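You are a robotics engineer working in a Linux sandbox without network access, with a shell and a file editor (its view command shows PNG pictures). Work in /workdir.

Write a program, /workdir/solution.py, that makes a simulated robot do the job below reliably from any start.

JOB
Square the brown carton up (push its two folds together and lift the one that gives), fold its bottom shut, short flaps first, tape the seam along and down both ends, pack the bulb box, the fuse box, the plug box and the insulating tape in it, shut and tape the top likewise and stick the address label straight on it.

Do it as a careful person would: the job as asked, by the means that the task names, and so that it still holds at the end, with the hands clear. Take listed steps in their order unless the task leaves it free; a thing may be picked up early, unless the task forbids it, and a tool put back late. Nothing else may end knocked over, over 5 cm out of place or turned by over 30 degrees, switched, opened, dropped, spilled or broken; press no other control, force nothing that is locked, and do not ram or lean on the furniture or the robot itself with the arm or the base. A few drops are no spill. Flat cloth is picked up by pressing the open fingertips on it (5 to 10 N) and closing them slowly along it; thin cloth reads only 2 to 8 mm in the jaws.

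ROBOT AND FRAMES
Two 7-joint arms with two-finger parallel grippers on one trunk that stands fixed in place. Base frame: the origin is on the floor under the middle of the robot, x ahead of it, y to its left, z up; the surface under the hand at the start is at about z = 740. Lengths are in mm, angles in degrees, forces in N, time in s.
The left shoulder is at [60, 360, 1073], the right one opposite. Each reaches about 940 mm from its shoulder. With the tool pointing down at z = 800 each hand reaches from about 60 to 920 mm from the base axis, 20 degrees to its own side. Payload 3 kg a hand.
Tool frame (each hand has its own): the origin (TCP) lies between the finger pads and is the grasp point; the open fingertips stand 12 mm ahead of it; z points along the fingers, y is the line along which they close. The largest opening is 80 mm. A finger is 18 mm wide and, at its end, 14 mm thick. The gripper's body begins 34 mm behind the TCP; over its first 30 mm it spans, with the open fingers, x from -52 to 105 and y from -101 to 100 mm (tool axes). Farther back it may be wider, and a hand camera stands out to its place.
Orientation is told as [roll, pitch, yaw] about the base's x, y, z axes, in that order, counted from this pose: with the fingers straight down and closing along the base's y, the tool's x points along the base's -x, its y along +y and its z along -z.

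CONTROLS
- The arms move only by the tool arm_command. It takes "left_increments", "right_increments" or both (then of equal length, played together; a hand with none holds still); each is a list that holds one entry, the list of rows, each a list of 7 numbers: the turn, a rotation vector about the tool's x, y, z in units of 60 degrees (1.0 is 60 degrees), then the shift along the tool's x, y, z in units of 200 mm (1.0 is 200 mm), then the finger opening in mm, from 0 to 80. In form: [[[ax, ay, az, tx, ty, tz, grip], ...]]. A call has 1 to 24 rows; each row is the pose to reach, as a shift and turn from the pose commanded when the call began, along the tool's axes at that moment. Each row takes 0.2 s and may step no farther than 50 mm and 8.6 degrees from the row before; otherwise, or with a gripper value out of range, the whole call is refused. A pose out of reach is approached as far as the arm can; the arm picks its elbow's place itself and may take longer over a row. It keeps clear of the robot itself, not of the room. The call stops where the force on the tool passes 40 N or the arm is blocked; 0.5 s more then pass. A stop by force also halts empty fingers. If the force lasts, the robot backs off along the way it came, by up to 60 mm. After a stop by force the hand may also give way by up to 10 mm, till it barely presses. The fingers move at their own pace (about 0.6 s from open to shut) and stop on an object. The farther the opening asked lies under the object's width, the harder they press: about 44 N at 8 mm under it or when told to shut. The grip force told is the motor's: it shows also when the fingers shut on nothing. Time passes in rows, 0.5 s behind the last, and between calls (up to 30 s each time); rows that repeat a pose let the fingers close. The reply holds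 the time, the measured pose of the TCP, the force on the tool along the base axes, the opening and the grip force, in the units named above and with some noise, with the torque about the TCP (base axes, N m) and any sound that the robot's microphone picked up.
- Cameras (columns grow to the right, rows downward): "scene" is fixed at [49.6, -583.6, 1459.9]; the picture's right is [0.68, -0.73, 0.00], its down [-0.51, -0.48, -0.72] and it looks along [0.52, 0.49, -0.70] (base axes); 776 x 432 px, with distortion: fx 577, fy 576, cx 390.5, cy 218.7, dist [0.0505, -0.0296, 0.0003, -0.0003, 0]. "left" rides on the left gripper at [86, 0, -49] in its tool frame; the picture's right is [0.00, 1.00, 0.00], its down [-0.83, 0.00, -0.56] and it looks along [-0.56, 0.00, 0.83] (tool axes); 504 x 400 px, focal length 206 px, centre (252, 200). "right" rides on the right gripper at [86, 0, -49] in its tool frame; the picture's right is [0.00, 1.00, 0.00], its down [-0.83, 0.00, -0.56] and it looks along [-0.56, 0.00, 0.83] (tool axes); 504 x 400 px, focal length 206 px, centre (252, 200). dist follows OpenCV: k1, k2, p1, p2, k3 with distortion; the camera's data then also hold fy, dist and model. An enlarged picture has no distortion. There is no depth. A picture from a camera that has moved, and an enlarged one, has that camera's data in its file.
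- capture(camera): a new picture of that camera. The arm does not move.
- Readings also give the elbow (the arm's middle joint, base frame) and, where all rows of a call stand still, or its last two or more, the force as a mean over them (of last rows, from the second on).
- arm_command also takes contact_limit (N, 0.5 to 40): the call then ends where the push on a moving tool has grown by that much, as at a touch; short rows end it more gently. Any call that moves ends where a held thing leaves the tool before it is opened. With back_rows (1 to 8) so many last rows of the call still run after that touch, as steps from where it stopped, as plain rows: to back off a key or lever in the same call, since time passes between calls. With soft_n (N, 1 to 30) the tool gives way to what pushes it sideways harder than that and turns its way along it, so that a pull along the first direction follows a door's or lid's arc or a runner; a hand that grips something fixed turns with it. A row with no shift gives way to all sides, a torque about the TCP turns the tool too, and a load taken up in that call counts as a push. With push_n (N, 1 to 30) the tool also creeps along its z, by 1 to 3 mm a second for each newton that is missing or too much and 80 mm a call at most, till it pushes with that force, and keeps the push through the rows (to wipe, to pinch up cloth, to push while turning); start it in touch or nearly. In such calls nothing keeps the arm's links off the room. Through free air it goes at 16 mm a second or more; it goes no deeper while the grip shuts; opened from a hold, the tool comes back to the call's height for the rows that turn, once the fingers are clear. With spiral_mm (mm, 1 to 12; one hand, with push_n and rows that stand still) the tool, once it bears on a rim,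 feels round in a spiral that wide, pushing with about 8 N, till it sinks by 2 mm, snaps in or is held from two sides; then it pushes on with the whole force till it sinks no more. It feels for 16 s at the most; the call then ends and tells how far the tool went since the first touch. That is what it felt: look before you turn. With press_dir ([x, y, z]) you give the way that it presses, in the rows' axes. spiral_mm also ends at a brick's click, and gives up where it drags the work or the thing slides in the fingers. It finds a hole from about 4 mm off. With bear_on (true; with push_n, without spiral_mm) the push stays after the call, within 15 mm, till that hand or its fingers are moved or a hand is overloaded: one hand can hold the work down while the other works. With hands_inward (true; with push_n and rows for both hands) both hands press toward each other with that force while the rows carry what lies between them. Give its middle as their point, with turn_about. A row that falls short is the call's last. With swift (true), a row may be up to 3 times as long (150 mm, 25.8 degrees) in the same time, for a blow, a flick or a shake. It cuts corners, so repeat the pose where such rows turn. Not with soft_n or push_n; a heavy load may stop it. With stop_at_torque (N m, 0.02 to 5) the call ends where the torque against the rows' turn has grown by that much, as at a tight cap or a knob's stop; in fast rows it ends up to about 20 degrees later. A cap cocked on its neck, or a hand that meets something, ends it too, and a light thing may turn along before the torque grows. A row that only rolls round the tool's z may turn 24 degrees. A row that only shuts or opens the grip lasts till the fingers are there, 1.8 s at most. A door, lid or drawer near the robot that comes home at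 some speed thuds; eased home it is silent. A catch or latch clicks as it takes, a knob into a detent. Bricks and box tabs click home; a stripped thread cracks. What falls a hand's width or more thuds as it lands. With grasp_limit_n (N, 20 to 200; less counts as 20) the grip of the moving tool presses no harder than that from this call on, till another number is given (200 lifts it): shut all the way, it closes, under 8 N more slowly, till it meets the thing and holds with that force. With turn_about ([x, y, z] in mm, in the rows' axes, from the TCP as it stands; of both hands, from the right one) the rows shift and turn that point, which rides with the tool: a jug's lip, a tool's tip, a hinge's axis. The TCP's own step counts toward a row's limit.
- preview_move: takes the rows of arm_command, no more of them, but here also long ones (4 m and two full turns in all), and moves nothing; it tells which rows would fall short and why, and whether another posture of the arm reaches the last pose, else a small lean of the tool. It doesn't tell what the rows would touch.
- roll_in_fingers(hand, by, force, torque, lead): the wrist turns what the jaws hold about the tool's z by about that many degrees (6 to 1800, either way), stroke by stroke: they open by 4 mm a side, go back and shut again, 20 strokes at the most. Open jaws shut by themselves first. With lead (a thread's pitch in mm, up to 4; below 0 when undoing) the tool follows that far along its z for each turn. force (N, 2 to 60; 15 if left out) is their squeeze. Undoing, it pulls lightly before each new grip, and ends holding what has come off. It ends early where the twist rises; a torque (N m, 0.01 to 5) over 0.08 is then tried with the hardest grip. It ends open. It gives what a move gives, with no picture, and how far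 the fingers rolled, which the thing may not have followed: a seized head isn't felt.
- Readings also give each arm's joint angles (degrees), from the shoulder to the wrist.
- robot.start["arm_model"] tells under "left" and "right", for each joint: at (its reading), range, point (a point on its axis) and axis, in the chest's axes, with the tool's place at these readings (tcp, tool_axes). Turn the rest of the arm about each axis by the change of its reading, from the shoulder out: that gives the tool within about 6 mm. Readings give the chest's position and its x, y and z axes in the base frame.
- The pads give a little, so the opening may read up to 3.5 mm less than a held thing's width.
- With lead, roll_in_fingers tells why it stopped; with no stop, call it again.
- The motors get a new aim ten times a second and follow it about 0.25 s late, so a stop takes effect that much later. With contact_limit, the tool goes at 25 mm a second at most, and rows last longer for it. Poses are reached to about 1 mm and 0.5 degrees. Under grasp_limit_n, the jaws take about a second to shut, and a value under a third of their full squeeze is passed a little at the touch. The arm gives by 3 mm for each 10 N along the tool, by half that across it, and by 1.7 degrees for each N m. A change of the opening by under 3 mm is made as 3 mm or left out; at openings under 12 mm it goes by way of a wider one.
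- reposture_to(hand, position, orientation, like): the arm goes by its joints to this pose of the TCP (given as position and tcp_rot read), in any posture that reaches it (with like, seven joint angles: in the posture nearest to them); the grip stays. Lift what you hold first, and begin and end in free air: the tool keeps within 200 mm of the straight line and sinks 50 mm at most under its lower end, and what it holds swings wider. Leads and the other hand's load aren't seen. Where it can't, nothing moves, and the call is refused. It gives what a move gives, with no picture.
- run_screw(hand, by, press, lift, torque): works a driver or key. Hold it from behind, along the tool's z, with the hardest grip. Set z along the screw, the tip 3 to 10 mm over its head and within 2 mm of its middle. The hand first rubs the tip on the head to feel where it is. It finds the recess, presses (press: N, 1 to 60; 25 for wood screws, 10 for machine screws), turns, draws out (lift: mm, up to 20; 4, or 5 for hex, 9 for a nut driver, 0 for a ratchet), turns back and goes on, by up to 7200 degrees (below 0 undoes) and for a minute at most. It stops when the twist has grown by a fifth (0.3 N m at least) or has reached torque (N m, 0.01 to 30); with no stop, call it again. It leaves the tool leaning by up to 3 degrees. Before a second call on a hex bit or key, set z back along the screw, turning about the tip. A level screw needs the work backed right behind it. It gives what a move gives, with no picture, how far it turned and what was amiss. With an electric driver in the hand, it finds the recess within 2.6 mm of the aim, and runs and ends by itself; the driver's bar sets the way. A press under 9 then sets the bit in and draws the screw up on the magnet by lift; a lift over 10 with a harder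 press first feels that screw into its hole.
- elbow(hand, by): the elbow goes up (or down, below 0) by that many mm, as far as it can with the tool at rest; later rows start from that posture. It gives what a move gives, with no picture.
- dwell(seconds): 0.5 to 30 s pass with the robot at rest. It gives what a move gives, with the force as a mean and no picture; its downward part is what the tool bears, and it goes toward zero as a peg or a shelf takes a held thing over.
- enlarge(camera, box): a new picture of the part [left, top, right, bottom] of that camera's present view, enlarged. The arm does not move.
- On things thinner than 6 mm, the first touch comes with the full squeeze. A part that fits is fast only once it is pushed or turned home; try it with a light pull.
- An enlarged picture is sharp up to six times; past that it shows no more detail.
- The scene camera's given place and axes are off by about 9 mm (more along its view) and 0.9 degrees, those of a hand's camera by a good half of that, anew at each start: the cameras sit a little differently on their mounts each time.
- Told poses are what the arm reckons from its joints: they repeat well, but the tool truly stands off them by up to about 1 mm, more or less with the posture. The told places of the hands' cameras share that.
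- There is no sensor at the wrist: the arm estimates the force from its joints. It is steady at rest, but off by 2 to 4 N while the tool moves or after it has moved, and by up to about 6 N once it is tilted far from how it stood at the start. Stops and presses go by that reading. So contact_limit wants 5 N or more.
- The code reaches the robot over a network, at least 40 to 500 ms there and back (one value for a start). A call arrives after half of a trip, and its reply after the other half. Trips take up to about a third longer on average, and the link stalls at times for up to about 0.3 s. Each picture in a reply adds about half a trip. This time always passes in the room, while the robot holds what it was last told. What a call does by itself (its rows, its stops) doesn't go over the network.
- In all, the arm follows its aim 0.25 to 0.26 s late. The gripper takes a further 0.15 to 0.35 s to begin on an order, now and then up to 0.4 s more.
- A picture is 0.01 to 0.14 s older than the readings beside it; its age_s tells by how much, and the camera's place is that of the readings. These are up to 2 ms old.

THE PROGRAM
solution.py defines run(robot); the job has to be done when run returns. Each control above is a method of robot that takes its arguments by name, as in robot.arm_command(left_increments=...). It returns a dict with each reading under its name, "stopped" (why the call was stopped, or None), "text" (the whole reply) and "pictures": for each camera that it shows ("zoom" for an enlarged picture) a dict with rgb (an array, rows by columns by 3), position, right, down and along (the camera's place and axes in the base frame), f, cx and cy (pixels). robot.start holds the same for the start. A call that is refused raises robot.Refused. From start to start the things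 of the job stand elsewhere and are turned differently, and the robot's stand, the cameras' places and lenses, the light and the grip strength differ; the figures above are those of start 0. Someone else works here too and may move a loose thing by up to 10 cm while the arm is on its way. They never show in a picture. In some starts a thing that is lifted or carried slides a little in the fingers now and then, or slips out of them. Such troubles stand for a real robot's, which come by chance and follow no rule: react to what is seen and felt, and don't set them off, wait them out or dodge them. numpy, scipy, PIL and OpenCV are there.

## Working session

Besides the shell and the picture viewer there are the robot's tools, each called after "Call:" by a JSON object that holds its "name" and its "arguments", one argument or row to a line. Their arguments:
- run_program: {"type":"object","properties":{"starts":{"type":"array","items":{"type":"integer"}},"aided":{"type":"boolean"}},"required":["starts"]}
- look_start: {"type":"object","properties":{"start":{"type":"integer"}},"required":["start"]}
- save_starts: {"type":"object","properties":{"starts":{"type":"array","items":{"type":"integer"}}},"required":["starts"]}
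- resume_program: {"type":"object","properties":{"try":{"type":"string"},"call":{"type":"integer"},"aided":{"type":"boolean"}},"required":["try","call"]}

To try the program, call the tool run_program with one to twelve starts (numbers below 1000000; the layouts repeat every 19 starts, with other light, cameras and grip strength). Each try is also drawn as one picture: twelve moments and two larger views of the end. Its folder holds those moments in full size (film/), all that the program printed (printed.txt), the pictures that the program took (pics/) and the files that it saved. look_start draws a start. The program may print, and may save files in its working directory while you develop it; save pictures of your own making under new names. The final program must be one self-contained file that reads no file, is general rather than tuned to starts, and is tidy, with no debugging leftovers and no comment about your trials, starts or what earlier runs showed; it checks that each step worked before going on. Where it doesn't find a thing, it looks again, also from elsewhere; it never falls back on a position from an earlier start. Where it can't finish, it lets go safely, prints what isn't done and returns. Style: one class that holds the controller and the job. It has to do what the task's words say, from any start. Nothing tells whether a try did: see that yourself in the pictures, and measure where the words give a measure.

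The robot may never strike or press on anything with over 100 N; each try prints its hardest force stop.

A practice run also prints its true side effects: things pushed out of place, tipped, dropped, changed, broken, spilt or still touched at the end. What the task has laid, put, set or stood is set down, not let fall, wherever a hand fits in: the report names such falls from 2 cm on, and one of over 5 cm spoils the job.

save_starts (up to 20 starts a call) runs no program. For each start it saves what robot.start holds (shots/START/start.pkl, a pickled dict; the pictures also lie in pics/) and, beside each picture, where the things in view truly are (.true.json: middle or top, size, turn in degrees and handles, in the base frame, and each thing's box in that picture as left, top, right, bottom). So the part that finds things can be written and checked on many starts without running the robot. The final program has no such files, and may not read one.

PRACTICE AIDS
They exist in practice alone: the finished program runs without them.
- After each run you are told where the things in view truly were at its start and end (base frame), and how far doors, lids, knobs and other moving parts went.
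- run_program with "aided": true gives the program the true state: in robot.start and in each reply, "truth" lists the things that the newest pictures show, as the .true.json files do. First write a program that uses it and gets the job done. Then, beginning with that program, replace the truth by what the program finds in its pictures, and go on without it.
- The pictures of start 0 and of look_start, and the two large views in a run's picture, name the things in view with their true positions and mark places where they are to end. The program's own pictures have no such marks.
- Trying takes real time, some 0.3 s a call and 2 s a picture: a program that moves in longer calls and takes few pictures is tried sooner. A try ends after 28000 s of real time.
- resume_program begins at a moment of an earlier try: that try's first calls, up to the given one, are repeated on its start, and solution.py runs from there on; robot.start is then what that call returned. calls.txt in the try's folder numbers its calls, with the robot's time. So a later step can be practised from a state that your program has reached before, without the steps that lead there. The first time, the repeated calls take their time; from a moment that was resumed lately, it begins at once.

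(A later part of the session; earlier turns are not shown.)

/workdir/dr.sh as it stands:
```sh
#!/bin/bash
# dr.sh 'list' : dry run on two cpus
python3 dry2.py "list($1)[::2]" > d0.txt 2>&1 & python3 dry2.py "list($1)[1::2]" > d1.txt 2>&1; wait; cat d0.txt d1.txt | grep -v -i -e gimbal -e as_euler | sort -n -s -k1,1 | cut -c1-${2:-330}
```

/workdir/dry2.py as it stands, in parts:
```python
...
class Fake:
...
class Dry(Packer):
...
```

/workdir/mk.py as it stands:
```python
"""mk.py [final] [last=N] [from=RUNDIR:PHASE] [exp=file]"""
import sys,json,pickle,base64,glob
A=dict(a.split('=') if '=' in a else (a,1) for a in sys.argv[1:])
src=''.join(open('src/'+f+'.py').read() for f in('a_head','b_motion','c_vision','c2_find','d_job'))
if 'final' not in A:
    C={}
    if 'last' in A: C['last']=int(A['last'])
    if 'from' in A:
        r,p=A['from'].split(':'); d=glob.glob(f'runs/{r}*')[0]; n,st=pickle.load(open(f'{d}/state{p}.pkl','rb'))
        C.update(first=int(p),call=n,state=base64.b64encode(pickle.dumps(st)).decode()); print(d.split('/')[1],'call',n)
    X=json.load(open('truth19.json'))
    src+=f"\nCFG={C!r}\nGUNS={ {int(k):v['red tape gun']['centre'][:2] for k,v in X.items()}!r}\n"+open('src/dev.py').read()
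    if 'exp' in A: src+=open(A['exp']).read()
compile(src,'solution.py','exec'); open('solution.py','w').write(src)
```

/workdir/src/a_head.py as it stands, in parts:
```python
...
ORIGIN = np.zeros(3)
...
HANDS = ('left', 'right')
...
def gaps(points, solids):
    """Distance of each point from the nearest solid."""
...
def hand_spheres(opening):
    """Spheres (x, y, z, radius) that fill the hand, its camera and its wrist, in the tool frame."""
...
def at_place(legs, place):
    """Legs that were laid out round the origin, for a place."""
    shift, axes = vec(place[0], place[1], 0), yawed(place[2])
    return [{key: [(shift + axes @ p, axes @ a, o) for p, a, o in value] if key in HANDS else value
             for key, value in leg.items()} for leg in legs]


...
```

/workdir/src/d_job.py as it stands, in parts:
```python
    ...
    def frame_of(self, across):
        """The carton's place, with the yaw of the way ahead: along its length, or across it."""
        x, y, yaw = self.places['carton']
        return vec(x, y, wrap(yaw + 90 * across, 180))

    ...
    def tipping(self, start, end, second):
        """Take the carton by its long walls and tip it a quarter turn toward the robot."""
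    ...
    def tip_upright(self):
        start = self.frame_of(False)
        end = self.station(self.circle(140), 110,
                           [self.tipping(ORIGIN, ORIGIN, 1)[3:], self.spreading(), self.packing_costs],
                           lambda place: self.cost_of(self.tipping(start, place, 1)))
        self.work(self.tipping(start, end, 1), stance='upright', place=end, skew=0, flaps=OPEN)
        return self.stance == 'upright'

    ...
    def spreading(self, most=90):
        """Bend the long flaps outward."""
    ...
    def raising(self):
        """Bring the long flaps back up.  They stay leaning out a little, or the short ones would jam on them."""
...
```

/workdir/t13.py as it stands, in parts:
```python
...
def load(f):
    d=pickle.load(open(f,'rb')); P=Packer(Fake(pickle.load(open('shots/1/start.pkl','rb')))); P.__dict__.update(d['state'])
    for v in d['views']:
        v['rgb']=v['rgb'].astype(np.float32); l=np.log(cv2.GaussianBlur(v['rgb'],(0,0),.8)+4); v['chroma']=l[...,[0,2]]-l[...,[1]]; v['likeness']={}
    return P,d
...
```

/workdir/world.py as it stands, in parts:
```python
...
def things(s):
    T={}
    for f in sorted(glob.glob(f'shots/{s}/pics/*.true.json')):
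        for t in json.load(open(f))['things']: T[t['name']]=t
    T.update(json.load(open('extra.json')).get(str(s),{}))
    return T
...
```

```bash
                ('tipping it upright', self.tip_upright), ('spreading the flaps', self.spread_flaps),
                *[(f'packing the {name}', functools.partial(self.pack, name)) for name in GOODS],
                ('raising the flaps', self.raise_flaps), *shutting('top'), ('sticking the label on', self.label),
                ('clearing the hands', self.clear)]

    def clear(self):
        self.stage([])
        return True

    def run(self):
        steps = self.steps()
        for number, (_, step) in enumerate(steps):
            if not any(self.attempt(step) for _ in range(4)):
                print('Not done: ' + ', '.join(name for name, _ in steps[number:-1]) + '.')
                self.attempt(self.clear)
                return


def run(robot):
    Packer(robot).run()
''')
sub(A,"import itertools\n","import functools\nimport itertools\n")
sub(A,"LABEL_LEVEL = TABLE + 75\n","LABEL_LEVEL, LABEL_ASIDE = TABLE + 75, 36.0\n")
sub(D,"vec(-57, 37, self.top())","vec(-57, LABEL_ASIDE, self.top())")
sub(D,"        self.cost = least\n","")
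E
cat > src/dev.py.new <<'E'
E
python3 - <<'E'
s=open('/workdir/src/dev.py').read()
i=s.index("    def measure_carton("); j=s.index("def run(robot)")
s=s[:i]+'''        return True
    def measure_carton(s, views, *a, **g):
        s.keep('carton', views, args=a, guess=g); r = Packer.measure_carton(s, views, *a, **g); s.q.append('%s%.2f' % (g['stance'][:2], r[0])); return r
    def see_carton(s, *o):
        s.q = []; before = (o[0] if o else {}).get('place', s.places['carton'])
        try: Packer.see_carton(s, *o)
        finally: s.log('carton', s.stance, s.places['carton'], 'moved', s.places['carton'] - before, 'err', s.error('carton'), 'skew %.1f' % s.skew, s.flaps.round(), *s.q, s.angles_now())
    def locate(s, views, *a, **k):
        r = Packer.locate(s, views, *a, **k); s.quality = r[0]; s.last_views = views; return r
    def find_near(s, hand, name, *a, **k):
        r = Packer.find_near(s, hand, name, *a, **k); s.log('near', name, '%.1f' % r, s.places[name], 'err', s.error(name), 'q%.2f' % s.quality)
        if r > 10: s.keep('near', s.last_views, name=name)
        return r
    def find_again(s, name):
        s.log('again', name)
        try: Packer.find_again(s, name)
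        finally: s.keep('again', getattr(s, 'last_views', []), name=name); s.log('again', name, s.places[name], s.sizes.get(name), 'err', s.error(name), 'packed' * (name in s.packed))
    def find_inside(s, views, name):
        s.keep('inside', views, name=name); r = Packer.find_inside(s, views, name); t = s.L.truth.get(name)
        s.log('inside', name, r, (vec(*t['centre']) - s.places['carton'] * (1, 1, 0)) @ yawed(s.places['carton'][2]) if t else '', t and t['n'] == s.L.n); return r
    def keeping(s, tag, fn, *a, **extra):
        look = s.look
        def keep(*b):
            v = look(*b); s.keep(tag, [v], **extra); return v
        s.look = keep
        try: return fn(s, *a)
        finally: del s.look
    def see_gun(s):
        r = s.keeping('gun', Packer.see_gun, pose=s.pose('right'), seat=s.seat)
        t = s.L.truth.get('red tape gun'); p, a = s.pose('right'); tr = None
        if t and t['n'] == s.L.n:
            c, h = (vec(*t['centre']) - p) @ a, (vec(*t['handles'][0]) - p) @ a
            piv = np.degrees(np.arctan2(c[2] - h[2], h[0] - c[0])); o = c - about(LEFT, piv) @ vec(-55, 18, 0); tr = vec(o[0], o[2], piv)
        s.log('gun', r, s.seat, 'true', tr, 'g%.0f' % s.now['right_grip_force']); return r
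    def tape_seen(s, end):
        r = s.keeping('tape', Packer.tape_seen, end, end=end); s.log('tape', end, r[0], r[1]); return r
    def label_seen(s):
        r = s.keeping('label', Packer.label_seen); t = s.true_place('label'); f = s.frame_of(False)
        s.log('label', r, 'true', None if t is None else (t - f) @ yawed(f[2]), s.L.truth.get('address label', {}).get('centre')); return r
    def see_label(s, hand, flip):
        p, a = s.pose(hand); other = HANDS[hand == 'left']; vs = [s.look(hand)]
        try:
            s.face(p + 30 * a[:, 2] - 20 * UP, (220, 280), s.frame_of(False)[2] + vec(100, 120, 140) * SIDE[hand], (30, 45), [other], **{hand: [s.aim[hand]]})
            vs.append(s.look(other, [solid(p + 30 * a[:, 2] - 20 * UP, ORIGIN)], 100))
        except RuntimeError as e: s.log('no view', e)
        s.keep('held', vs, pose=(p, a), flip=flip, hand=hand)
    def feel(s, hand, *a):
        r = Packer.feel(s, hand, *a); s.log('felt', r, 'w', s.opening(hand)); return r
    def station(s, *a, **k):
        p = Packer.station(s, *a, **k); s.log('station', p); return p
    def retrace(s): s.log('RETRACE'); Packer.retrace(s)
    def let_go(s):
        s.log('LETGO', s.held and s.held[:2])
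        try: Packer.let_go(s)
        except Exception as e: s.log('FAIL', repr(e)[:150], '/'.join(f'{f.name}:{f.lineno}' for f in traceback.extract_tb(e.__traceback__)[1:])); raise
    def steps(s):
        def wrapped(i, name, step):
            def go():
                if not os.path.exists(f'state{i}.pkl'):
                    pickle.dump((s.L.n, {k: v for k, v in s.__dict__.items() if k not in ('robot', 'L', 'log', 'now', 'saved', 'chain_of', 'last_views', 'trail') and not callable(v)}), open(f'state{i}.pkl', 'wb'))
                s.log('PHASE', i, name)
                try: r = step()
                except Exception as e:
                    s.log('FAIL', repr(e)[:150], '/'.join(f'{f.name}:{f.lineno}' for f in traceback.extract_tb(e.__traceback__)[1:])); raise
                if not r: s.log('NOT OK')
                return r
            return name, go
        a, b = CFG.get('first', 0), CFG.get('last', 99)
        return [wrapped(i, *x) if i <= b else wrapped(i, x[0], lambda: True) for i, x in enumerate(Packer.steps(s)) if a <= i <= b + 1]
'''+s[j:]
s=s.replace("import pickle, base64,","import os, pickle, base64,").replace("'chains', 'layout')","'chains', 'layout', 'sizes', 'packed')")
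open('/workdir/src/dev.py','w').write(s)
s=open('/workdir/dry2.py').read()
i=s.index("class Dry("); j=s.index("def dry(s)")
s=s[:i]+'''class Dry(Packer):
    def look(s,*a): return None
    def find_things(s,views):
        for n,p in s.true.items(): s.note(n,p)
        return []
    def calibrate(s,*a): pass
    def desk_edge(s,v): return s.edge
    def find_near(s,*a): return 0
    def find_inside(s,v,n): s.packed[n]=None; return True
    def measure_carton(s,v,r,t,**g): return 1,g
    def holds(s,h): return True
    def feel(s,h,p,f): s.play([{h:[p[3]]}]); return 3
    def fit(s,v,b,st,*a): return s.seat,np.ones(3)*99,np.ones(3)*99
    def sample(s,*a): raise StopIteration
    def project(s,*a): return None
    def tape_seen(s,e):
        try: Packer.tape_seen(s,e)
        except (TypeError,StopIteration): return True,3
    def locate(s,v,sh,f,*a): return (1,f+yawed(f[2])@vec(0,36,0)) if getattr(s,'laid',0) else (0,None)
    def lay_label(s): Packer.lay_label(s); s.laid=1
    def take_gun(s):
        s.robot.held={'right':22}; Packer.take_gun(s); s.robot.held={}
    def station(s,*a,**k):
        p=Packer.station(s,*a,**k); s.out.append(f"{p}"); return p
    def next_transfer(s,n):
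        w,i=Packer.next_transfer(s,n); R=w[2][1]; s.out.append(f"{w[1][0]}{w[0]:.0f}"+('' if i else f'>{w[4]}')); return w,i
    def take(s,n,h,g):
        s.robot.held={h:s.sizes[n][1]}; r=Packer.take(s,n,h,g); return r
    def set_down(s,*a): Packer.set_down(s,*a); s.robot.held={}
    def dragging(s,a,b): s.out.append(f'drag{b-a}'); return Packer.dragging(s,a,b)
    def rate(s,legs,places,tries=16,from_here=False,but=('carton',)):
        r=Packer.rate(s,legs,places,tries,from_here,but)
        if from_here and r[0][0]>15: s.out.append(f"!{sys._getframe(2).f_code.co_name}/{sys._getframe(3).f_code.co_name}{r[0][0]:.0f}")
        return r
'''+s[j:]
s=s.replace("P.out.append('|'+name[:3]+name.split()[-1][:1])","P.out.append(f'|{i}')").replace("try: step()","try: step() or P.out.append('NOTOK')")
open('/workdir/dry2.py','w').write(s)
E
rm src/dev.py.new; python3 mk.py && time ./dr.sh '[15,6]' 700
```

```text
6 |0 |1 [ 447 -186 0] drag[ 65 -21 4] [ 447 -186 0] |2 [ 372 -258 20] |3 |4 [ 489 -258 30] |5 |6 [ 492 -306 0] |7 [ 607 -210 0] |8 |9 r9 |10 r5 |11 r12 |12 r8 |13 !work/raise_flaps115 FAIL no posture of the arms fits @raise_flaps/work/stage calls 329 t667 cpu52 []
15 |0 |1 [ 417 -277 10] drag[-19 -22 3] [ 417 -277 10] |2 [ 372 -325 20] |3 |4 [ 459 -277 30] |5 |6 [ 522 -325 20] |7 [ 547 -349 -10] |8 |9 r4 |10 r4 |11 r11 |12 r5 |13 |14 [ 477 -301 0] |15 [ 519 -253 30] |16 |17 |18 calls 520 t1057 cpu84 []
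real	1m25.660s
user	2m2.471s
sys	0m4.802s
```

```bash
cd /workdir && python3 - <<'E'
s=open('src/d_job.py').read()
s=s.replace("[self.tipping(ORIGIN, ORIGIN, 1)[3:], self.spreading(), self.packing_costs],","[self.tipping(ORIGIN, ORIGIN, 1)[3:], self.spreading(), self.raising(), self.packing_costs],")
open('src/d_job.py','w').write(s)
E
python3 mk.py; cat > t18.py <<'E'
from dry2 import *
F=Fake(pickle.load(open('shots/6/start.pkl','rb'))); P=F.P=Dry(F); P.out=[]
st,F.r=pickle.load(open('dry/6_13.pkl','rb')); P.__dict__.update(st); P.now=F.r
legs=at_place(P.raising(),P.frame_of(False))
for n in P.things:
    print(n,[ round(min((gaps(p+hand_spheres(o)[:,:3]@a.T,P.things[n])-hand_spheres(o)[:,3]).min() for l in legs for p,a,o in l[h])) for h in HANDS])
E
python3 t18.py 2>&1 | grep -v -i gimbal; (./dr.sh 'range(19)' 900 > dryall.txt 2>&1 &)
```

```text
carton [-28, -28]
label [39, 429]
leaflet [-4, 30]
tape gun [311, 22]
```

Call:
{"name": "run_program", "arguments": {
  "starts": [1,2,15,8,0,3],
  "aided": true
}}

```text
start 1: the program ran to its end; ended at 779 s after 421 calls; force stops 0; side effects: parcel right is still touched; parcel right top is still touched; picture: runs/074_start1/film.png
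truly, at the start (base frame, mm): brown carton middle [483.0, -180.0, 742.0], turned -90.0 degrees; bulb box middle [356.0, -7.0, 760.0], turned -16.0 degrees; brown carton inside top [438.0, -180.0, 818.0], turned -90.0 degrees; fuse box middle [368.0, 104.0, 752.0], turned -15.0 degrees; plug box middle [505.0, 132.0, 760.0], turned 32.0 degrees; insulating tape middle [505.0, -36.0, 749.0], turned -77.0 degrees; address label middle [608.0, 75.0, 815.0], turned -90.0 degrees; label feeder middle [634.0, 75.0, 777.0], turned -90.0 degrees; brown carton back wall middle [483.0, -330.0, 751.0], turned to 178.0 degrees (shut 90.0, open 0.0); brown carton back bottom flap middle [394.0, -330.0, 751.0], turned to 0.0 degrees (shut 90.0, open 0.0); brown carton left wall middle [483.0, -145.0, 748.0], turned to 2.0 degrees (shut 90.0, open 0.0); brown carton right wall middle [483.0, -365.0, 744.0], turned to 2.0 degrees (shut 90.0, open 0.0); brown carton front bottom flap middle [394.0, -180.0, 742.0], turned to 0.0 degrees (shut 90.0, open 0.0); brown carton back top flap middle [572.0, -330.0, 751.0], turned to 0.0 degrees (shut 90.0, open 0.0); brown carton left bottom flap middle [398.0, -145.0, 748.0], turned to 0.0 degrees (shut 90.0, open 0.0); brown carton right bottom flap middle [398.0, -365.0, 744.0], turned to -0.0 degrees (shut 90.0, open 0.0)
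truly, at the end (base frame, mm): brown carton middle [225.0, -99.0, 843.0], turned -177.0 degrees; bulb box middle [356.0, -7.0, 760.0], turned -16.0 degrees; fuse box middle [368.0, 104.0, 752.0], turned -15.0 degrees; plug box middle [505.0, 132.0, 760.0], turned 32.0 degrees; insulating tape middle [505.0, -36.0, 749.0], turned -77.0 degrees; address label middle [608.0, 75.0, 815.0], turned -90.0 degrees; red tape gun middle [529.0, -573.0, 769.0], turned 11.0 degrees; red t-shirt middle [726.0, -863.0, 784.0], its own corners (two of the hem, then the upper outer ends) [[820.0, -854.0, 743.0], [716.0, -882.0, 742.0], [807.0, -734.0, 752.0], [795.0, -922.0, 741.0]], the middle of its top edge [616.0, -830.0, 745.0], 12% lying open; twine spool middle [838.0, -575.0, 779.0], turned 90.0 degrees; brown carton back top flap middle [276.0, -253.0, 771.0], turned to 0.2 degrees (shut 90.0, open 0.0); brown carton back wall middle [225.0, -253.0, 843.0], turned to 92.4 degrees (shut 90.0, open 0.0)
truly, parts that move: brown carton back wall turns from 90 (shut) to 0 (open) degrees: 178 at the start, 45.7 to 178 on the way, 92.4 at the end; brown carton back bottom flap turns from 90 (shut) to 0 (open) degrees: 0 at the start, -0.2 to 90.3 on the way, 53 at the end; brown carton left wall turns from 90 (shut) to 0 (open) degrees: 2 at the start, 2 to 134.3 on the way, 88.8 at the end; brown carton right wall turns from 90 (shut) to 0 (open) degrees: 2 at the start, 2 to 134.3 on the way, 88.8 at the end; brown carton front bottom flap turns from 90 (shut) to 0 (open) degrees: 0 at the start, 0 to 90.3 on the way, 44.5 at the end; brown carton back top flap turns from 90 (shut) to 0 (open) degrees: 0 at the start, 0 to 1.9 on the way, 0.2 at the end; brown carton left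 bottom flap turns from 90 (shut) to 0 (open) degrees: 0 at the start, 0 to 146.5 on the way, 88.5 at the end; brown carton right bottom flap turns from 90 (shut) to 0 (open) degrees: -0 at the start, -0 to 148.7 on the way, 89.9 at the end
Trouble: the hand feels nothing where it should
CRASH TypeError("can't multiply sequence by non-int of type 'numpy.bool'") attempt:1881/let_go:2045/let_go:1875

start 2: the program ran to its end; ended at 1372 s after 691 calls; force stops 0; side effects: none; picture: runs/074_start2/film.png
truly, at the start (base frame, mm): brown carton middle [506.0, -113.0, 742.0], turned -53.0 degrees; bulb box middle [366.0, 139.0, 760.0], turned -1.0 degrees; brown carton inside top [471.0, -140.0, 818.0], turned -53.0 degrees; fuse box middle [394.0, 218.0, 752.0], turned 35.0 degrees; plug box middle [495.0, 236.0, 760.0], turned 6.0 degrees; insulating tape middle [486.0, 127.0, 749.0], turned -88.0 degrees; address label middle [608.0, 143.0, 815.0], turned -88.0 degrees; brown carton back bottom flap middle [526.0, -286.0, 751.0], turned to 0.0 degrees (shut 90.0, open 0.0); brown carton back wall middle [597.0, -232.0, 751.0], turned to 178.0 degrees (shut 90.0, open 0.0); brown carton right bottom flap middle [551.0, -311.0, 744.0], turned to -0.0 degrees (shut 90.0, open 0.0); brown carton front bottom flap middle [435.0, -167.0, 742.0], turned to 0.0 degrees (shut 90.0, open 0.0); brown carton left bottom flap middle [417.0, -136.0, 748.0], turned to 0.0 degrees (shut 90.0, open 0.0); brown carton back top flap middle [668.0, -178.0, 751.0], turned to 0.0 degrees (shut 90.0, open 0.0); red tape gun middle [494.0, -457.0, 769.0], turned 16.0 degrees; brown carton left wall middle [485.0, -85.0, 748.0], turned to 2.0 degrees (shut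 90.0, open 0.0); brown carton front top flap middle [577.0, -59.0, 742.0], turned to 0.0 degrees (shut 90.0, open 0.0)
truly, at the end (base frame, mm): brown carton middle [572.0, -34.0, 792.0], turned 23.0 degrees; bulb box middle [618.0, -130.0, 763.0], turned -67.0 degrees; brown carton inside top [601.0, -105.0, 748.0], turned 23.0 degrees; fuse box middle [619.0, -132.0, 795.0], turned -67.0 degrees; plug box middle [589.0, -62.0, 763.0], turned 23.0 degrees; insulating tape middle [590.0, -65.0, 793.0], turned 29.0 degrees; address label middle [608.0, 143.0, 815.0], turned -88.0 degrees; red tape gun middle [506.0, -448.0, 769.0], turned 15.0 degrees; brown carton left wall middle [501.0, -147.0, 792.0], turned to 87.6 degrees (shut 90.0, open 0.0); brown carton left top flap middle [536.0, -131.0, 839.0], turned to 90.0 degrees (shut 90.0, open 0.0); brown carton back wall middle [637.0, -173.0, 792.0], turned to 92.4 degrees (shut 90.0, open 0.0); brown carton back top flap middle [622.0, -138.0, 843.0], turned to 90.0 degrees (shut 90.0, open 0.0); brown carton left bottom flap middle [536.0, -131.0, 745.0], turned to 89.7 degrees (shut 90.0, open 0.0); twine spool middle [838.0, -475.0, 779.0], turned 90.0 degrees; red t-shirt middle [726.0, -763.0, 784.0], its own corners (two of the hem, then the upper outer ends) [[820.0, -754.0, 743.0], [716.0, -782.0, 742.0], [807.0, -634.0, 752.0], [795.0, -822.0, 741.0]], the middle of its top edge [616.0, -730.0, 745.0], 12% lying open; brown carton back bottom flap middle [622.0, -138.0, 742.0], turned to 90.0 degrees (shut 90.0, open 0.0)
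truly, parts that move: brown carton back bottom flap turns from 90 (shut) to 0 (open) degrees: 0 at the start, -0.3 to 90.1 on the way, 90 at the end; brown carton back wall turns from 90 (shut) to 0 (open) degrees: 178 at the start, 45.8 to 178 on the way, 92.4 at the end; brown carton right bottom flap turns from 90 (shut) to 0 (open) degrees: -0 at the start, -0 to 149.3 on the way, 89.7 at the end; brown carton front bottom flap turns from 90 (shut) to 0 (open) degrees: 0 at the start, 0 to 90.4 on the way, 90 at the end; brown carton left bottom flap turns from 90 (shut) to 0 (open) degrees: 0 at the start, 0 to 147.4 on the way, 89.7 at the end; brown carton back top flap turns from 90 (shut) to 0 (open) degrees: 0 at the start, -88.2 to 90 on the way, 90 at the end; brown carton left wall turns from 90 (shut) to 0 (open) degrees: 2 at the start, 2 to 134.2 on the way, 87.6 at the end; brown carton front top flap turns from 90 (shut) to 0 (open) degrees: 0 at the start, -86.9 to 90.3 on the way, 90.3 at the end
Trouble: the hand feels nothing where it should
CRASH TypeError("can't multiply sequence by non-int of type 'numpy.bool'") attempt:1881/let_go:2045/let_go:1875

start 15: the program ran to its end; ended at 1178 s after 566 calls; force stops 0; side effects: none; picture: runs/074_start15/film.png
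truly, at the start (base frame, mm): brown carton middle [427.0, -180.0, 742.0], turned -83.0 degrees; bulb box middle [330.0, 7.0, 760.0], turned -36.0 degrees; brown carton inside top [383.0, -186.0, 818.0], turned -83.0 degrees; fuse box middle [395.0, 105.0, 752.0], turned -99.0 degrees; plug box middle [560.0, 116.0, 760.0], turned -168.0 degrees; insulating tape middle [430.0, 17.0, 749.0], turned 88.0 degrees; address label middle [575.0, -6.0, 815.0], turned -111.0 degrees; label feeder middle [599.0, -15.0, 777.0], turned -111.0 degrees; brown carton back top flap middle [533.0, -319.0, 751.0], turned to 0.0 degrees (shut 90.0, open 0.0); brown carton back wall middle [445.0, -329.0, 751.0], turned to 178.0 degrees (shut 90.0, open 0.0); box file middle [813.0, 65.0, 890.0], turned -88.0 degrees; brown carton right top flap middle [533.0, -354.0, 744.0], turned to -0.0 degrees (shut 90.0, open 0.0); brown carton right wall middle [449.0, -364.0, 744.0], turned to 2.0 degrees (shut 90.0, open 0.0); brown carton back bottom flap middle [356.0, -340.0, 751.0], turned to 0.0 degrees (shut 90.0, open 0.0); brown carton right bottom flap middle [364.0, -374.0, 744.0], turned to -0.0 degrees (shut 90.0, open 0.0); brown carton front top flap middle [515.0, -170.0, 742.0], turned to 0.0 degrees (shut 90.0, open 0.0)
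truly, at the end (base frame, mm): brown carton middle [570.0, -314.0, 792.0], turned -153.0 degrees; bulb box middle [517.0, -222.0, 763.0], turned 117.0 degrees; brown carton inside top [535.0, -246.0, 748.0], turned -153.0 degrees; fuse box middle [513.0, -215.0, 795.0], turned 117.0 degrees; plug box middle [550.0, -286.0, 763.0], turned -152.0 degrees; insulating tape middle [549.0, -284.0, 793.0], turned 92.0 degrees; address label middle [575.0, -6.0, 815.0], turned -111.0 degrees; red tape gun middle [525.0, -573.0, 769.0], turned 10.0 degrees; brown carton right wall middle [433.0, -298.0, 792.0], turned to 87.4 degrees (shut 90.0, open 0.0); brown carton right top flap middle [466.0, -279.0, 839.0], turned to 90.0 degrees (shut 90.0, open 0.0); brown carton front top flap middle [553.0, -280.0, 843.0], turned to 90.3 degrees (shut 90.0, open 0.0); twine spool middle [788.0, -575.0, 779.0], turned 90.0 degrees; red t-shirt middle [677.0, -862.0, 784.0], its own corners (two of the hem, then the upper outer ends) [[770.0, -854.0, 743.0], [666.0, -881.0, 742.0], [757.0, -733.0, 752.0], [746.0, -922.0, 741.0]], the middle of its top edge [566.0, -830.0, 745.0], 12% lying open; brown carton right bottom flap middle [466.0, -279.0, 745.0], turned to 89.7 degrees (shut 90.0, open 0.0); brown carton back top flap middle [512.0, -214.0, 843.0], turned to 90.3 degrees (shut 90.0, open 0.0); brown carton back bottom flap middle [512.0, -214.0, 742.0], turned to 90.0 degrees (shut 90.0, open 0.0)
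truly, parts that move: brown carton back top flap turns from 90 (shut) to 0 (open) degrees: 0 at the start, -88.3 to 90.3 on the way, 90.3 at the end; brown carton back wall turns from 90 (shut) to 0 (open) degrees: 178 at the start, 46.2 to 178 on the way, 92.6 at the end; brown carton right top flap turns from 90 (shut) to 0 (open) degrees: -0 at the start, -0 to 147.8 on the way, 90 at the end; brown carton right wall turns from 90 (shut) to 0 (open) degrees: 2 at the start, 2 to 133.8 on the way, 87.4 at the end; brown carton back bottom flap turns from 90 (shut) to 0 (open) degrees: 0 at the start, -0.2 to 90.3 on the way, 90 at the end; brown carton right bottom flap turns from 90 (shut) to 0 (open) degrees: -0 at the start, -0 to 150.4 on the way, 89.7 at the end; brown carton front top flap turns from 90 (shut) to 0 (open) degrees: 0 at the start, -86.5 to 90.3 on the way, 90.3 at the end; brown carton front bottom flap turns from 90 (shut) to 0 (open) degrees: 0 at the start, 0 to 90.4 on the way, 90 at the end
Trouble: the hand feels nothing where it should
CRASH TypeError("can't multiply sequence by non-int of type 'numpy.bool'") attempt:1881/let_go:2045/let_go:1875

start 8: the program ran to its end; ended at 498 s after 248 calls; force stops 0; side effects: none; picture: runs/074_start8/film.png
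truly, at the start (base frame, mm): brown carton middle [521.0, -150.0, 742.0], turned -77.0 degrees; bulb box middle [446.0, 64.0, 760.0], turned -59.0 degrees; brown carton inside top [478.0, -160.0, 818.0], turned -77.0 degrees; fuse box middle [413.0, 178.0, 752.0], turned -68.0 degrees; plug box middle [539.0, 159.0, 760.0], turned 160.0 degrees; insulating tape middle [549.0, 32.0, 749.0], turned -160.0 degrees; address label middle [661.0, 60.0, 815.0], turned -80.0 degrees; brown carton back top flap middle [642.0, -275.0, 751.0], turned to 0.0 degrees (shut 90.0, open 0.0); brown carton back wall middle [556.0, -296.0, 751.0], turned to 178.0 degrees (shut 90.0, open 0.0); brown carton right top flap middle [646.0, -310.0, 744.0], turned to -0.0 degrees (shut 90.0, open 0.0); brown carton right wall middle [564.0, -330.0, 744.0], turned to 2.0 degrees (shut 90.0, open 0.0); brown carton front top flap middle [607.0, -129.0, 742.0], turned to 0.0 degrees (shut 90.0, open 0.0); brown carton left top flap middle [596.0, -96.0, 748.0], turned to 0.0 degrees (shut 90.0, open 0.0); brown carton back bottom flap middle [469.0, -316.0, 751.0], turned to 0.0 degrees (shut 90.0, open 0.0); brown carton left wall middle [513.0, -116.0, 748.0], turned to 2.0 degrees (shut 90.0, open 0.0); brown carton right bottom flap middle [481.0, -350.0, 744.0], turned to -0.0 degrees (shut 90.0, open 0.0)
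truly, at the end (base frame, mm): brown carton middle [438.0, -97.0, 866.0], turned -148.0 degrees; bulb box middle [446.0, 64.0, 760.0], turned -59.0 degrees; fuse box middle [413.0, 178.0, 752.0], turned -68.0 degrees; plug box middle [539.0, 159.0, 760.0], turned 160.0 degrees; insulating tape middle [549.0, 32.0, 749.0], turned -160.0 degrees; address label middle [661.0, 60.0, 815.0], turned -80.0 degrees; red tape gun middle [559.0, -523.0, 769.0], turned 15.0 degrees; brown carton back wall middle [518.0, -228.0, 866.0], turned to 90.1 degrees (shut 90.0, open 0.0); brown carton back bottom flap middle [502.0, -202.0, 940.0], turned to 53.3 degrees (shut 90.0, open 0.0); brown carton back top flap middle [518.0, -228.0, 778.0], turned to 0.1 degrees (shut 90.0, open 0.0); brown carton right wall middle [383.0, -222.0, 866.0], turned to 89.9 degrees (shut 90.0, open 0.0); brown carton right bottom flap middle [415.0, -201.0, 913.0], turned to 89.8 degrees (shut 90.0, open 0.0); brown carton right top flap middle [383.0, -221.0, 782.0], turned to -0.0 degrees (shut 90.0, open 0.0); red t-shirt middle [777.0, -812.0, 784.0], its own corners (two of the hem, then the upper outer ends) [[870.0, -804.0, 743.0], [766.0, -831.0, 742.0], [857.0, -683.0, 752.0], [846.0, -872.0, 741.0]], the middle of its top edge [666.0, -780.0, 745.0], 12% lying open; twine spool middle [888.0, -525.0, 779.0], turned 90.0 degrees; brown carton left bottom flap middle [541.0, -124.0, 913.0], turned to 89.6 degrees (shut 90.0, open 0.0)
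truly, parts that move: brown carton back top flap turns from 90 (shut) to 0 (open) degrees: 0 at the start, -0.1 to 1 on the way, 0.1 at the end; brown carton back wall turns from 90 (shut) to 0 (open) degrees: 178 at the start, 45.9 to 178 on the way, 90.1 at the end; brown carton right top flap turns from 90 (shut) to 0 (open) degrees: -0 at the start, -0 to -0 on the way, -0 at the end; brown carton right wall turns from 90 (shut) to 0 (open) degrees: 2 at the start, 2 to 134.1 on the way, 89.9 at the end; brown carton front top flap turns from 90 (shut) to 0 (open) degrees: 0 at the start, 0 to 2.8 on the way, 2 at the end; brown carton left top flap turns from 90 (shut) to 0 (open) degrees: 0 at the start, 0 to 0 on the way, 0 at the end; brown carton back bottom flap turns from 90 (shut) to 0 (open) degrees: 0 at the start, 0 to 90.4 on the way, 53.3 at the end; brown carton left wall turns from 90 (shut) to 0 (open) degrees: 2 at the start, 2 to 134.1 on the way, 89.9 at the end
Trouble: no posture of the arms fits
CRASH TypeError("can't multiply sequence by non-int of type 'numpy.bool'") attempt:1881/let_go:2045/let_go:1875

start 0: the program ran to its end; ended at 1050 s after 466 calls; force stops 0; side effects: none; picture: runs/074_start0/film.png
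truly, at the start (base frame, mm): brown carton middle [550.0, -158.0, 742.0], turned -116.0 degrees; bulb box middle [347.0, 17.0, 760.0], turned -76.0 degrees; brown carton inside top [510.0, -139.0, 818.0], turned -116.0 degrees; fuse box middle [394.0, 146.0, 752.0], turned 150.0 degrees; plug box middle [441.0, 56.0, 760.0], turned 168.0 degrees; insulating tape middle [579.0, 14.0, 749.0], turned 107.0 degrees; address label middle [592.0, 142.0, 815.0], turned -101.0 degrees; brown carton back top flap middle [564.0, -332.0, 751.0], turned to 0.0 degrees (shut 90.0, open 0.0); label feeder middle [618.0, 137.0, 777.0], turned -101.0 degrees; brown carton back wall middle [484.0, -293.0, 751.0], turned to 178.0 degrees (shut 90.0, open 0.0); brown carton right top flap middle [545.0, -362.0, 744.0], turned to -0.0 degrees (shut 90.0, open 0.0); brown carton right wall middle [468.0, -325.0, 744.0], turned to 2.0 degrees (shut 90.0, open 0.0); brown carton front top flap middle [630.0, -198.0, 742.0], turned to 0.0 degrees (shut 90.0, open 0.0); brown carton left top flap middle [642.0, -164.0, 748.0], turned to 0.0 degrees (shut 90.0, open 0.0); brown carton left wall middle [566.0, -127.0, 748.0], turned to 2.0 degrees (shut 90.0, open 0.0); brown carton back bottom flap middle [404.0, -254.0, 751.0], turned to 0.0 degrees (shut 90.0, open 0.0)
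truly, at the end (base frame, mm): brown carton middle [513.0, -94.0, 792.0], turned 26.0 degrees; bulb box middle [564.0, -189.0, 764.0], turned -63.0 degrees; brown carton inside top [547.0, -163.0, 748.0], turned 26.0 degrees; fuse box middle [565.0, -189.0, 795.0], turned 116.0 degrees; plug box middle [530.0, -121.0, 764.0], turned 26.0 degrees; insulating tape middle [530.0, -123.0, 793.0], turned 134.0 degrees; address label middle [592.0, 142.0, 815.0], turned -101.0 degrees; brown carton back top flap middle [573.0, -203.0, 867.0], turned to 50.9 degrees (shut 90.0, open 0.0); red tape gun middle [498.0, -332.0, 769.0], turned -19.0 degrees; brown carton left top flap middle [483.0, -193.0, 839.0], turned to 89.6 degrees (shut 90.0, open 0.0); brown carton back wall middle [586.0, -229.0, 792.0], turned to 92.5 degrees (shut 90.0, open 0.0); brown carton left wall middle [449.0, -211.0, 792.0], turned to 87.5 degrees (shut 90.0, open 0.0); brown carton front top flap middle [526.0, -120.0, 868.0], turned to 49.5 degrees (shut 90.0, open 0.0); brown carton right top flap middle [616.0, -131.0, 840.0], turned to 88.7 degrees (shut 90.0, open 0.0); brown carton back bottom flap middle [569.0, -195.0, 742.0], turned to 90.0 degrees (shut 90.0, open 0.0); brown carton left bottom flap middle [483.0, -193.0, 745.0], turned to 89.7 degrees (shut 90.0, open 0.0)
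truly, parts that move: brown carton back top flap turns from 90 (shut) to 0 (open) degrees: 0 at the start, -87.2 to 87 on the way, 50.9 at the end; brown carton back wall turns from 90 (shut) to 0 (open) degrees: 178 at the start, 46 to 178 on the way, 92.5 at the end; brown carton right top flap turns from 90 (shut) to 0 (open) degrees: -0 at the start, -0 to 145.5 on the way, 88.7 at the end; brown carton right wall turns from 90 (shut) to 0 (open) degrees: 2 at the start, 2 to 134 on the way, 87.5 at the end; brown carton front top flap turns from 90 (shut) to 0 (open) degrees: 0 at the start, -87 to 85.6 on the way, 49.5 at the end; brown carton left top flap turns from 90 (shut) to 0 (open) degrees: 0 at the start, 0 to 147.9 on the way, 89.6 at the end; brown carton left wall turns from 90 (shut) to 0 (open) degrees: 2 at the start, 2 to 134 on the way, 87.5 at the end; brown carton back bottom flap turns from 90 (shut) to 0 (open) degrees: 0 at the start, 0 to 90.1 on the way, 90 at the end
Trouble: stopped (right hand): the held thing left the tool; the commanded pose is now the measured one
CRASH TypeError("can't multiply sequence by non-int of type 'numpy.bool'") attempt:1881/let_go:2045/let_go:1875

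start 3: the program ran to its end; ended at 1416 s after 613 calls; force stops 0; side effects: none; picture: runs/074_start3/film.png
truly, at the start (base frame, mm): brown carton middle [533.0, -130.0, 742.0], turned -90.0 degrees; bulb box middle [385.0, 41.0, 760.0], turned 112.0 degrees; brown carton inside top [488.0, -130.0, 818.0], turned -90.0 degrees; fuse box middle [397.0, 190.0, 752.0], turned -20.0 degrees; plug box middle [570.0, 162.0, 760.0], turned 89.0 degrees; insulating tape middle [552.0, 32.0, 749.0], turned -89.0 degrees; address label middle [658.0, 125.0, 815.0], turned -90.0 degrees; brown carton back top flap middle [622.0, -280.0, 751.0], turned to 0.0 degrees (shut 90.0, open 0.0); brown carton back wall middle [533.0, -280.0, 751.0], turned to 178.0 degrees (shut 90.0, open 0.0); brown carton right top flap middle [618.0, -315.0, 744.0], turned to -0.0 degrees (shut 90.0, open 0.0); brown carton front top flap middle [622.0, -130.0, 742.0], turned to 0.0 degrees (shut 90.0, open 0.0); brown carton right wall middle [533.0, -315.0, 744.0], turned to 2.0 degrees (shut 90.0, open 0.0); brown carton left top flap middle [618.0, -95.0, 748.0], turned to 0.0 degrees (shut 90.0, open 0.0); brown carton left wall middle [533.0, -95.0, 748.0], turned to 2.0 degrees (shut 90.0, open 0.0); brown carton back bottom flap middle [444.0, -280.0, 751.0], turned to 0.0 degrees (shut 90.0, open 0.0); brown carton right bottom flap middle [448.0, -315.0, 744.0], turned to -0.0 degrees (shut 90.0, open 0.0)
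truly, at the end (base frame, mm): brown carton middle [519.0, -119.0, 792.0], turned 29.0 degrees; address label middle [546.0, -149.0, 845.0], turned -61.0 degrees; red tape gun middle [563.0, -525.0, 769.0], turned 10.0 degrees
truly, parts that move: brown carton back top flap turns from 90 (shut) to 0 (open) degrees: 0 at the start, -88.6 to 89.9 on the way, 89.9 at the end; brown carton back wall turns from 90 (shut) to 0 (open) degrees: 178 at the start, 45.6 to 178 on the way, 92.1 at the end; brown carton right top flap turns from 90 (shut) to 0 (open) degrees: -0 at the start, -0 to 145.9 on the way, 90 at the end; brown carton front top flap turns from 90 (shut) to 0 (open) degrees: 0 at the start, -87.2 to 90.3 on the way, 90.3 at the end; brown carton right wall turns from 90 (shut) to 0 (open) degrees: 2 at the start, 2 to 134.4 on the way, 87.9 at the end; brown carton left top flap turns from 90 (shut) to 0 (open) degrees: 0 at the start, 0 to 146.5 on the way, 90 at the end; brown carton left wall turns from 90 (shut) to 0 (open) degrees: 2 at the start, 2 to 134.4 on the way, 87.9 at the end; brown carton back bottom flap turns from 90 (shut) to 0 (open) degrees: 0 at the start, -0.1 to 90 on the way, 90 at the end
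```

```bash
cd /workdir; for s in 1_ 2 15 8 0 3; do d=runs/074_start${s%_}; echo == $s; grep -a -E '^#|STOP|EXC|thud' $d/log.txt | sed -n '/PHASE 5 /,$p' | grep -a -v -E 'station|near|PHASE|inside' | sed -E 's/ q\[[^]]*\]//; s/ T\[[^]]*\]//g; s/arm_com //; s/; the commanded.*one//; s/\(the readings.*stop\)//' | grep -a -v -E '^# carton (upright|on end)' | cut -c1-170; done
```

```text
== 1_
# gun True [22.5 -6.5 17.6] true [24.7 -7.7 17.9] g21
# felt 3 w 22.0
# felt 2 w 22.7
# carton inverted [458.8 -234.1 -137.8] moved [-2.6 -4 2.1] err [-0.2 0.4 0.2] skew 0.9 [92 85 83 80] in0.70 W89/91/89 F53/90/53/89 z866.0 tilt90
# tape 1 False 1
# NOT OK
# gun True [24.1 -5.9 17.6] true [23.5 -7.1 18.3] g21
# felt 1 w 22.0
# felt 1 w 22.8
# carton inverted [459.1 -236.2 -136.5] moved [0.3 -2.1 1.3] err [0.1 0.3 -0.5] skew -0.0 [91 87 85 80] in0.75 W90/90/90 F53/90/53/89 z866.0 tilt90
# tape 1 False 1
# NOT OK
# gun True [22.9 -6.4 17.9] true [24.4 -7.3 17.8] g21
# felt 3 w 22.1
# FAIL RuntimeError('the hand feels nothing where it should') tape:1611/stroke:1585/feel:2039/feel:380
# LETGO ('right', 'tape gun')
# FAIL TypeError("can't multiply sequence by non-int of type 'numpy.bool'") let_go:1875
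== 2
# gun True [20.7 -7.3 16.6] true [23.8 -7.6 16.8] g39
# felt 5 w 22.1
# felt 4 w 22.7
# carton inverted [461.4 -209.8 -139.1] moved [-2.5 0.4 0.5] err [0.9 -0.3 -0.1] skew 2.3 [93 85 90 82] in0.85 W88/92/88 F90/90/90/90 z866.0 tilt90
# tape 1 True 3
# tape -1 True 3
345 t695 {'contact_limit': 14} STOP stopped in row 19 (right hand): the force on the tool changed by as much as was asked; the commanded pose now lies on the row's line, 
# gun True [23.4 -8.7 16.7] true [23.6 -6.6 17.1] g39
# felt 3 w 22.1
# felt 2 w 22.7
# tape 1 False 3
# NOT OK
# gun True [20.7 -7.1 16.8] true [23.6 -7.8 17.4] g39
# felt 4 w 22.1
# felt 1 w 22.7
601 t1212 {'contact_limit': 12, 'grasp_limit_n': 200} STOP stopped in row 14 (right hand): the force on the tool changed by as much as was asked; the commanded pose now l
# tape 1 False 3
# NOT OK
# gun True [22.4 -7.2 17 ] true [23.8 -7.1 17 ] g39
# felt 3 w 22.1
# FAIL RuntimeError('the hand feels nothing where it should') tape:1611/stroke:1585/feel:2039/feel:380
# LETGO ('right', 'tape gun')
# FAIL TypeError("can't multiply sequence by non-int of type 'numpy.bool'") let_go:1875
== 15
# gun True [22.1 -8.1 16.5] true [23.9 -7.2 17.1] g33
# felt 5 w 22.1
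# felt 5 w 22.4
234 t487 {'contact_limit': 12, 'grasp_limit_n': 200} STOP stopped in row 13 (right hand): the force on the tool changed by as much as was asked; the commanded pose now li
# carton inverted [459.4 -276.5 -148.4] moved [-3.9 1.5 1.2] err [0.9 0.5 -0.4] skew 2.7 [90 83 89 84] in0.68 W88/92/88 F90/91/90/90 z866.0 tilt90
# tape 1 True 3
# tape -1 True 3
# RETRACE
# again fuse box
# again fuse box [395.4 105.4 -99.6] (66, 42, 24) err [0.4 0.4 -0.6] 
372 t777 {'contact_limit': 14} STOP stopped in row 19 (right hand): the force on the tool changed by as much as was asked; the commanded pose now lies on the row's line, 
# gun True [22.9 -8.7 16.7] true [24.2 -6.9 17.3] g33
# felt 5 w 22.1
# FAIL RuntimeError('the hand feels nothing where it should') tape:1611/stroke:1585/feel:2039/feel:380
# LETGO ('right', 'tape gun')
# FAIL TypeError("can't multiply sequence by non-int of type 'numpy.bool'") let_go:1875
== 8
# gun True [25.2 -6 17.9] true [23.9 -7.5 18.2] g21
# felt 2 w 21.9
# felt 2 w 23.0
# carton inverted [477.8 -163.8 -148.5] moved [-6.1 17 -8.1] err [-0.2 -1.3 -0.5] skew 0.2 [52 90 52 86] in0.60 in0.71 in0.83 W90/90/90 F53/90/53/90 z866.0 tilt90
# tape 1 False 1
# NOT OK
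# FAIL RuntimeError('no posture of the arms fits') tape:1611/stroke:1577/stage:419
# LETGO ('right', 'tape gun')
# FAIL TypeError("can't multiply sequence by non-int of type 'numpy.bool'") let_go:1875
== 0
# gun True [23.5 -6.9 17.3] true [24.9 -7.3 17.5] g44
# felt 4 w 22.0
# felt 2 w 22.8
# carton inverted [461.2 -213.1 -139.9] moved [-1.9 -1 0.5] err [0.2 0.4 0.1] skew 2.1 [94 82 88 82] in0.75 W87/93/87 F90/90/90/90 z866.0 tilt90
# tape 1 True 3
# tape -1 True 3
345 t768 {'contact_limit': 14} STOP stopped in row 20 (right hand): the force on the tool changed by as much as was asked; the commanded pose now lies on the row's line, 
456 repostu t1030  STOP stopped (right hand): the held thing left the tool
# FAIL RuntimeError('stopped (right hand): the held thing left the tool') tape:1611/stroke:1577/stage:428/reposture:410
# LETGO ('right', 'tape gun')
# again tape gun
# again tape gun [441.5 -331.8 -18.1] None err [1.4 -0.6 0.9] 
# FAIL TypeError("can't multiply sequence by non-int of type 'numpy.bool'") let_go:1875
== 3
# gun True [24.9 -6.9 17.3] true [23.7 -7.6 16.9] g26
# felt 3 w 22.0
# felt 1 w 22.6
# carton inverted [480 -177.5 -139.9] moved [-1.7 0.7 0.3] err [0.5 1.5 0.1] skew 1.8 [82 84 90 82] in0.73 W88/92/88 F90/90/90/90 z866.0 tilt90
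# tape 1 True 3
# tape -1 True 3
340 t803 {'contact_limit': 14} STOP stopped in row 19 (right hand): the force on the tool changed by as much as was asked; the commanded pose now lies on the row's line, 
# gun True [21.3 -4.1 17.2] true [24.3 -7.2 17.2] g26
# felt 6 w 22.0
# felt 4 w 22.6
# tape 1 True 3
# tape -1 True 3
# label None true [238.2 220.2 -29.4] [658.0, 125.0, 815.0]
# label [7.4 37.3 -0.1] true [6 36.6 -0.4] [546.0, -149.0, 846.0]
# felt 5 w 23.6
# felt 5 w 23.6
# felt 5 w 23.6
```

```bash
cd /workdir && cat dryall.txt | cut -c1-520
```

```text
0 |0 |1 [ 512 -237 0] drag[ -5 -11 26] [ 512 -237 0] |2 [ 407 -213 20] |3 |4 [ 464 -213 40] |5 |6 [ 512 -333 0] |7 [ 567 -237 0] |8 |9 r3 |10 r4 |11 r7 |12 r8 |13 |14 [ 557 -213 0] |15 [ 554 -165 30] |16 |17 |18 calls 497 t1021 cpu123 []
1 |0 |1 [ 437 -279 0] drag[-46 -24 0] [ 437 -279 0] |2 [ 422 -207 10] |3 |4 [ 464 -279 30] |5 |6 [ 482 -375 0] |7 [ 582 -303 0] |8 |9 r4 |10 r4 |11 r8 |12 r5 |13 |14 [ 557 -255 0] |15 [ 524 -231 30] |16 |17 |18 calls 505 t1034 cpu133 []
2 |0 |1 [ 551 -173 37] |2 [ 407 -186 10] |3 |4 [ 464 -210 40] |5 |6 [ 542 -282 0] |7 [ 597 -186 0] |8 |9 r5 |10 r5 |11 r15 |12 r6 |13 |14 [ 597 -186 0] |15 [ 584 -114 30] |16 |17 |18 calls 502 t1029 cpu107 []
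3 |0 |1 [ 502 -229 0] drag[-31 -24 0] [ 502 -229 0] |2 [ 457 -157 10] |3 |4 [ 484 -181 40] |5 |6 [ 517 -301 0] |7 [ 587 -229 0] |8 |9 r4 |10 r5 |11 r8 |12 r6 |13 |14 [ 577 -205 0] |15 [ 544 -181 30] |16 |17 |18 calls 492 t1013 cpu107 []
4 |0 |1 [ 487 -227 -10] drag[-20 11 -28] [ 487 -227 -10] |2 [ 457 -155 10] |3 |4 [ 484 -179 40] |5 |6 [ 517 -299 0] |7 [ 587 -227 0] |8 |9 r6 |10 r4 |11 r7 |12 l14>[ 422 0 -315] r4 |13 |14 [ 577 -203 0] |15 [ 544 -179 30] |16 |17 |18 calls 511 t1051 cpu130 []
5 |0 |1 [ 490 -242 20] |2 [ 457 -177 20] |3 |4 [ 529 -225 30] |5 |6 [ 547 -249 30] |7 [ 587 -201 0] |8 |9 r4 |10 r5 |11 r7 |12 r6 |13 |14 [ 577 -177 0] |15 [ 529 -225 30] |16 |17 |18 calls 491 t1010 cpu95 []
6 |0 |1 [ 447 -186 0] drag[ 65 -21 4] [ 447 -186 0] |2 [ 372 -258 20] |3 |4 [ 489 -258 30] |5 |6 [ 492 -306 0] |7 [ 532 -258 0] |8 |9 r5 |10 r5 |11 r7 |12 r7 |13 |14 [ 522 -162 0] |15 [ 504 -234 30] |16 |17 |18 calls 495 t1019 cpu119 []
7 |0 |1 [ 477 -133 0] drag[ 78 47 -11] [ 477 -133 0] |2 [ 357 -157 10] |3 |4 [ 399 -157 50] |5 |6 FAIL no room on the desk @tip_on_end/station/station calls 219 t445 cpu47 [(202, 'right', 10, 16), (206, 'right', -13, 2)]
8 |0 |1 [ 502 -228 0] drag[-36 -5 -13] [ 502 -228 0] |2 [ 457 -156 10] |3 |4 [ 484 -180 40] |5 |6 [ 532 -300 0] |7 [ 572 -228 0] |8 |9 r4 |10 r5 |11 l4>[ 422 0 -180] r6 |12 r5 |13 |14 [ 562 -204 0] |15 [ 559 -156 30] |16 |17 |18 calls 504 t1037 cpu93 []
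9 |0 |1 [ 461 -178 0] !work/square_up21 |2 [ 372 -225 20] |3 |4 [ 474 -201 40] |5 |6 [ 522 -249 30] |7 [ 547 -225 0] |8 |9 r5 |10 r4 |11 l6>[422 25 -90] r6 |12 FAIL cannot take the insulating tape @pack/next_transfer/next_transfer calls 307 t631 cpu83 []
10 |0 |1 [ 552 -255 0] drag[-46 -10 11] [ 552 -255 0] |2 [ 507 -183 10] |3 |4 [ 549 -207 30] |5 |6 [ 552 -207 0] |7 [ 592 -207 0] |8 |9 r10 |10 r5 |11 r8 |12 r15 |13 |14 [ 582 -183 0] |15 [ 549 -159 30] |16 |17 |18 calls 480 t995 cpu90 []
11 |0 |1 [ 587 -251 10] drag[ 9 15 6] [ 587 -251 10] !work/square_up15 |2 [ 407 -179 10] |3 |4 [ 449 -299 30] |5 |6 [ 542 -251 30] |7 [ 567 -299 0] |8 |9 r5 |10 r5 |11 l5>[ 372 -75 -270] r5 |12 r5 |13 |14 [ 542 -251 0] |15 [ 509 -251 30] |16 |17 |18 calls 529 t1077 cpu99 []
12 |0 |1 [ 447 -224 0] drag[41 38 14] [ 447 -224 0] |2 [ 402 -224 10] |3 |4 [ 474 -200 40] |5 |6 [ 507 -368 0] |7 [ 562 -296 0] |8 |9 r3 |10 r5 |11 r6 |12 r10 |13 |14 [ 552 -248 10] |15 [ 549 -200 30] |16 |17 |18 calls 498 t1023 cpu86 []
13 |0 |1 [ 572 -232 20] drag[-48 -3 21] [ 572 -232 20] |2 [ 542 -160 10] |3 |4 [ 584 -232 20] |5 |6 [ 572 -184 0] |7 [ 597 -160 0] |8 |9 r8 |10 r7 |11 r16 |12 FAIL cannot take the insulating tape @pack/next_transfer/next_transfer calls 289 t599 cpu56 []
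14 |0 |1 [ 507 -105 20] drag[ 14 -47 33] [ 507 -105 20] drag[ 21 -28 26] [ 507 -105 20] drag[ 26 -29 29] [ 507 -105 20] drag[ 2 16 25] [ 507 -105 20] |2 [ 372 -177 10] |3 |4 [ 459 -201 40] |5 |6 [ 522 -249 0] |7 [ 547 -153 0] |8 |9 r4 |10 r6 |11 l15 |12 r6 |13 |14 [ 537 -129 0] |15 [ 534 -201 30] |16 |17 |18 calls 545 t1103 cpu225 [(225, 'right', 12, 14), (229, 'right', -16, 12), (482, 'right', 12, 14), (486, 'right', -16, 12)]
15 |0 |1 [ 417 -277 10] drag[-19 -22 3] [ 417 -277 10] |2 [ 372 -325 20] |3 |4 [ 459 -277 30] |5 |6 [ 522 -325 20] |7 [ 547 -349 -10] |8 |9 r4 |10 r4 |11 r11 |12 r5 |13 |14 [ 477 -301 0] |15 [ 519 -253 30] |16 |17 |18 calls 520 t1057 cpu89 []
16 |0 |1 [ 497 -231 20] drag[29 -8 26] [ 497 -231 20] |2 [ 422 -183 10] |3 |4 [ 464 -207 40] |5 |6 [ 482 -375 0] |7 [ 582 -303 0] |8 |9 r4 |10 r4 |11 r15 |12 r5 |13 |14 [ 557 -255 0] |15 [ 524 -231 30] |16 |17 |18 calls 512 t1046 cpu83 []
17 |0 |1 [ 462 -229 20] drag[ 29 -24 20] [ 462 -229 20] |2 [ 372 -301 10] |3 |4 [ 459 -205 40] |5 |6 [ 507 -349 0] |7 [ 547 -253 0] |8 |9 r3 |10 r4 |11 r12 |12 r13 |13 |14 [ 537 -229 0] |15 [ 534 -205 30] |16 |17 |18 calls 499 t1025 cpu77 []
18 |0 |1 [ 477 -179 0] drag[78 10 5] [ 477 -179 0] |2 [ 387 -227 20] |3 |4 [ 474 -203 40] |5 |6 [ 522 -227 30] |7 [ 547 -203 0] |8 |9 r4 |10 r5 |11 r9 |12 r5 |13 |14 [ 537 -203 10] |15 [ 534 -203 30] |16 |17 |18 calls 521 t1060 cpu67 []
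```

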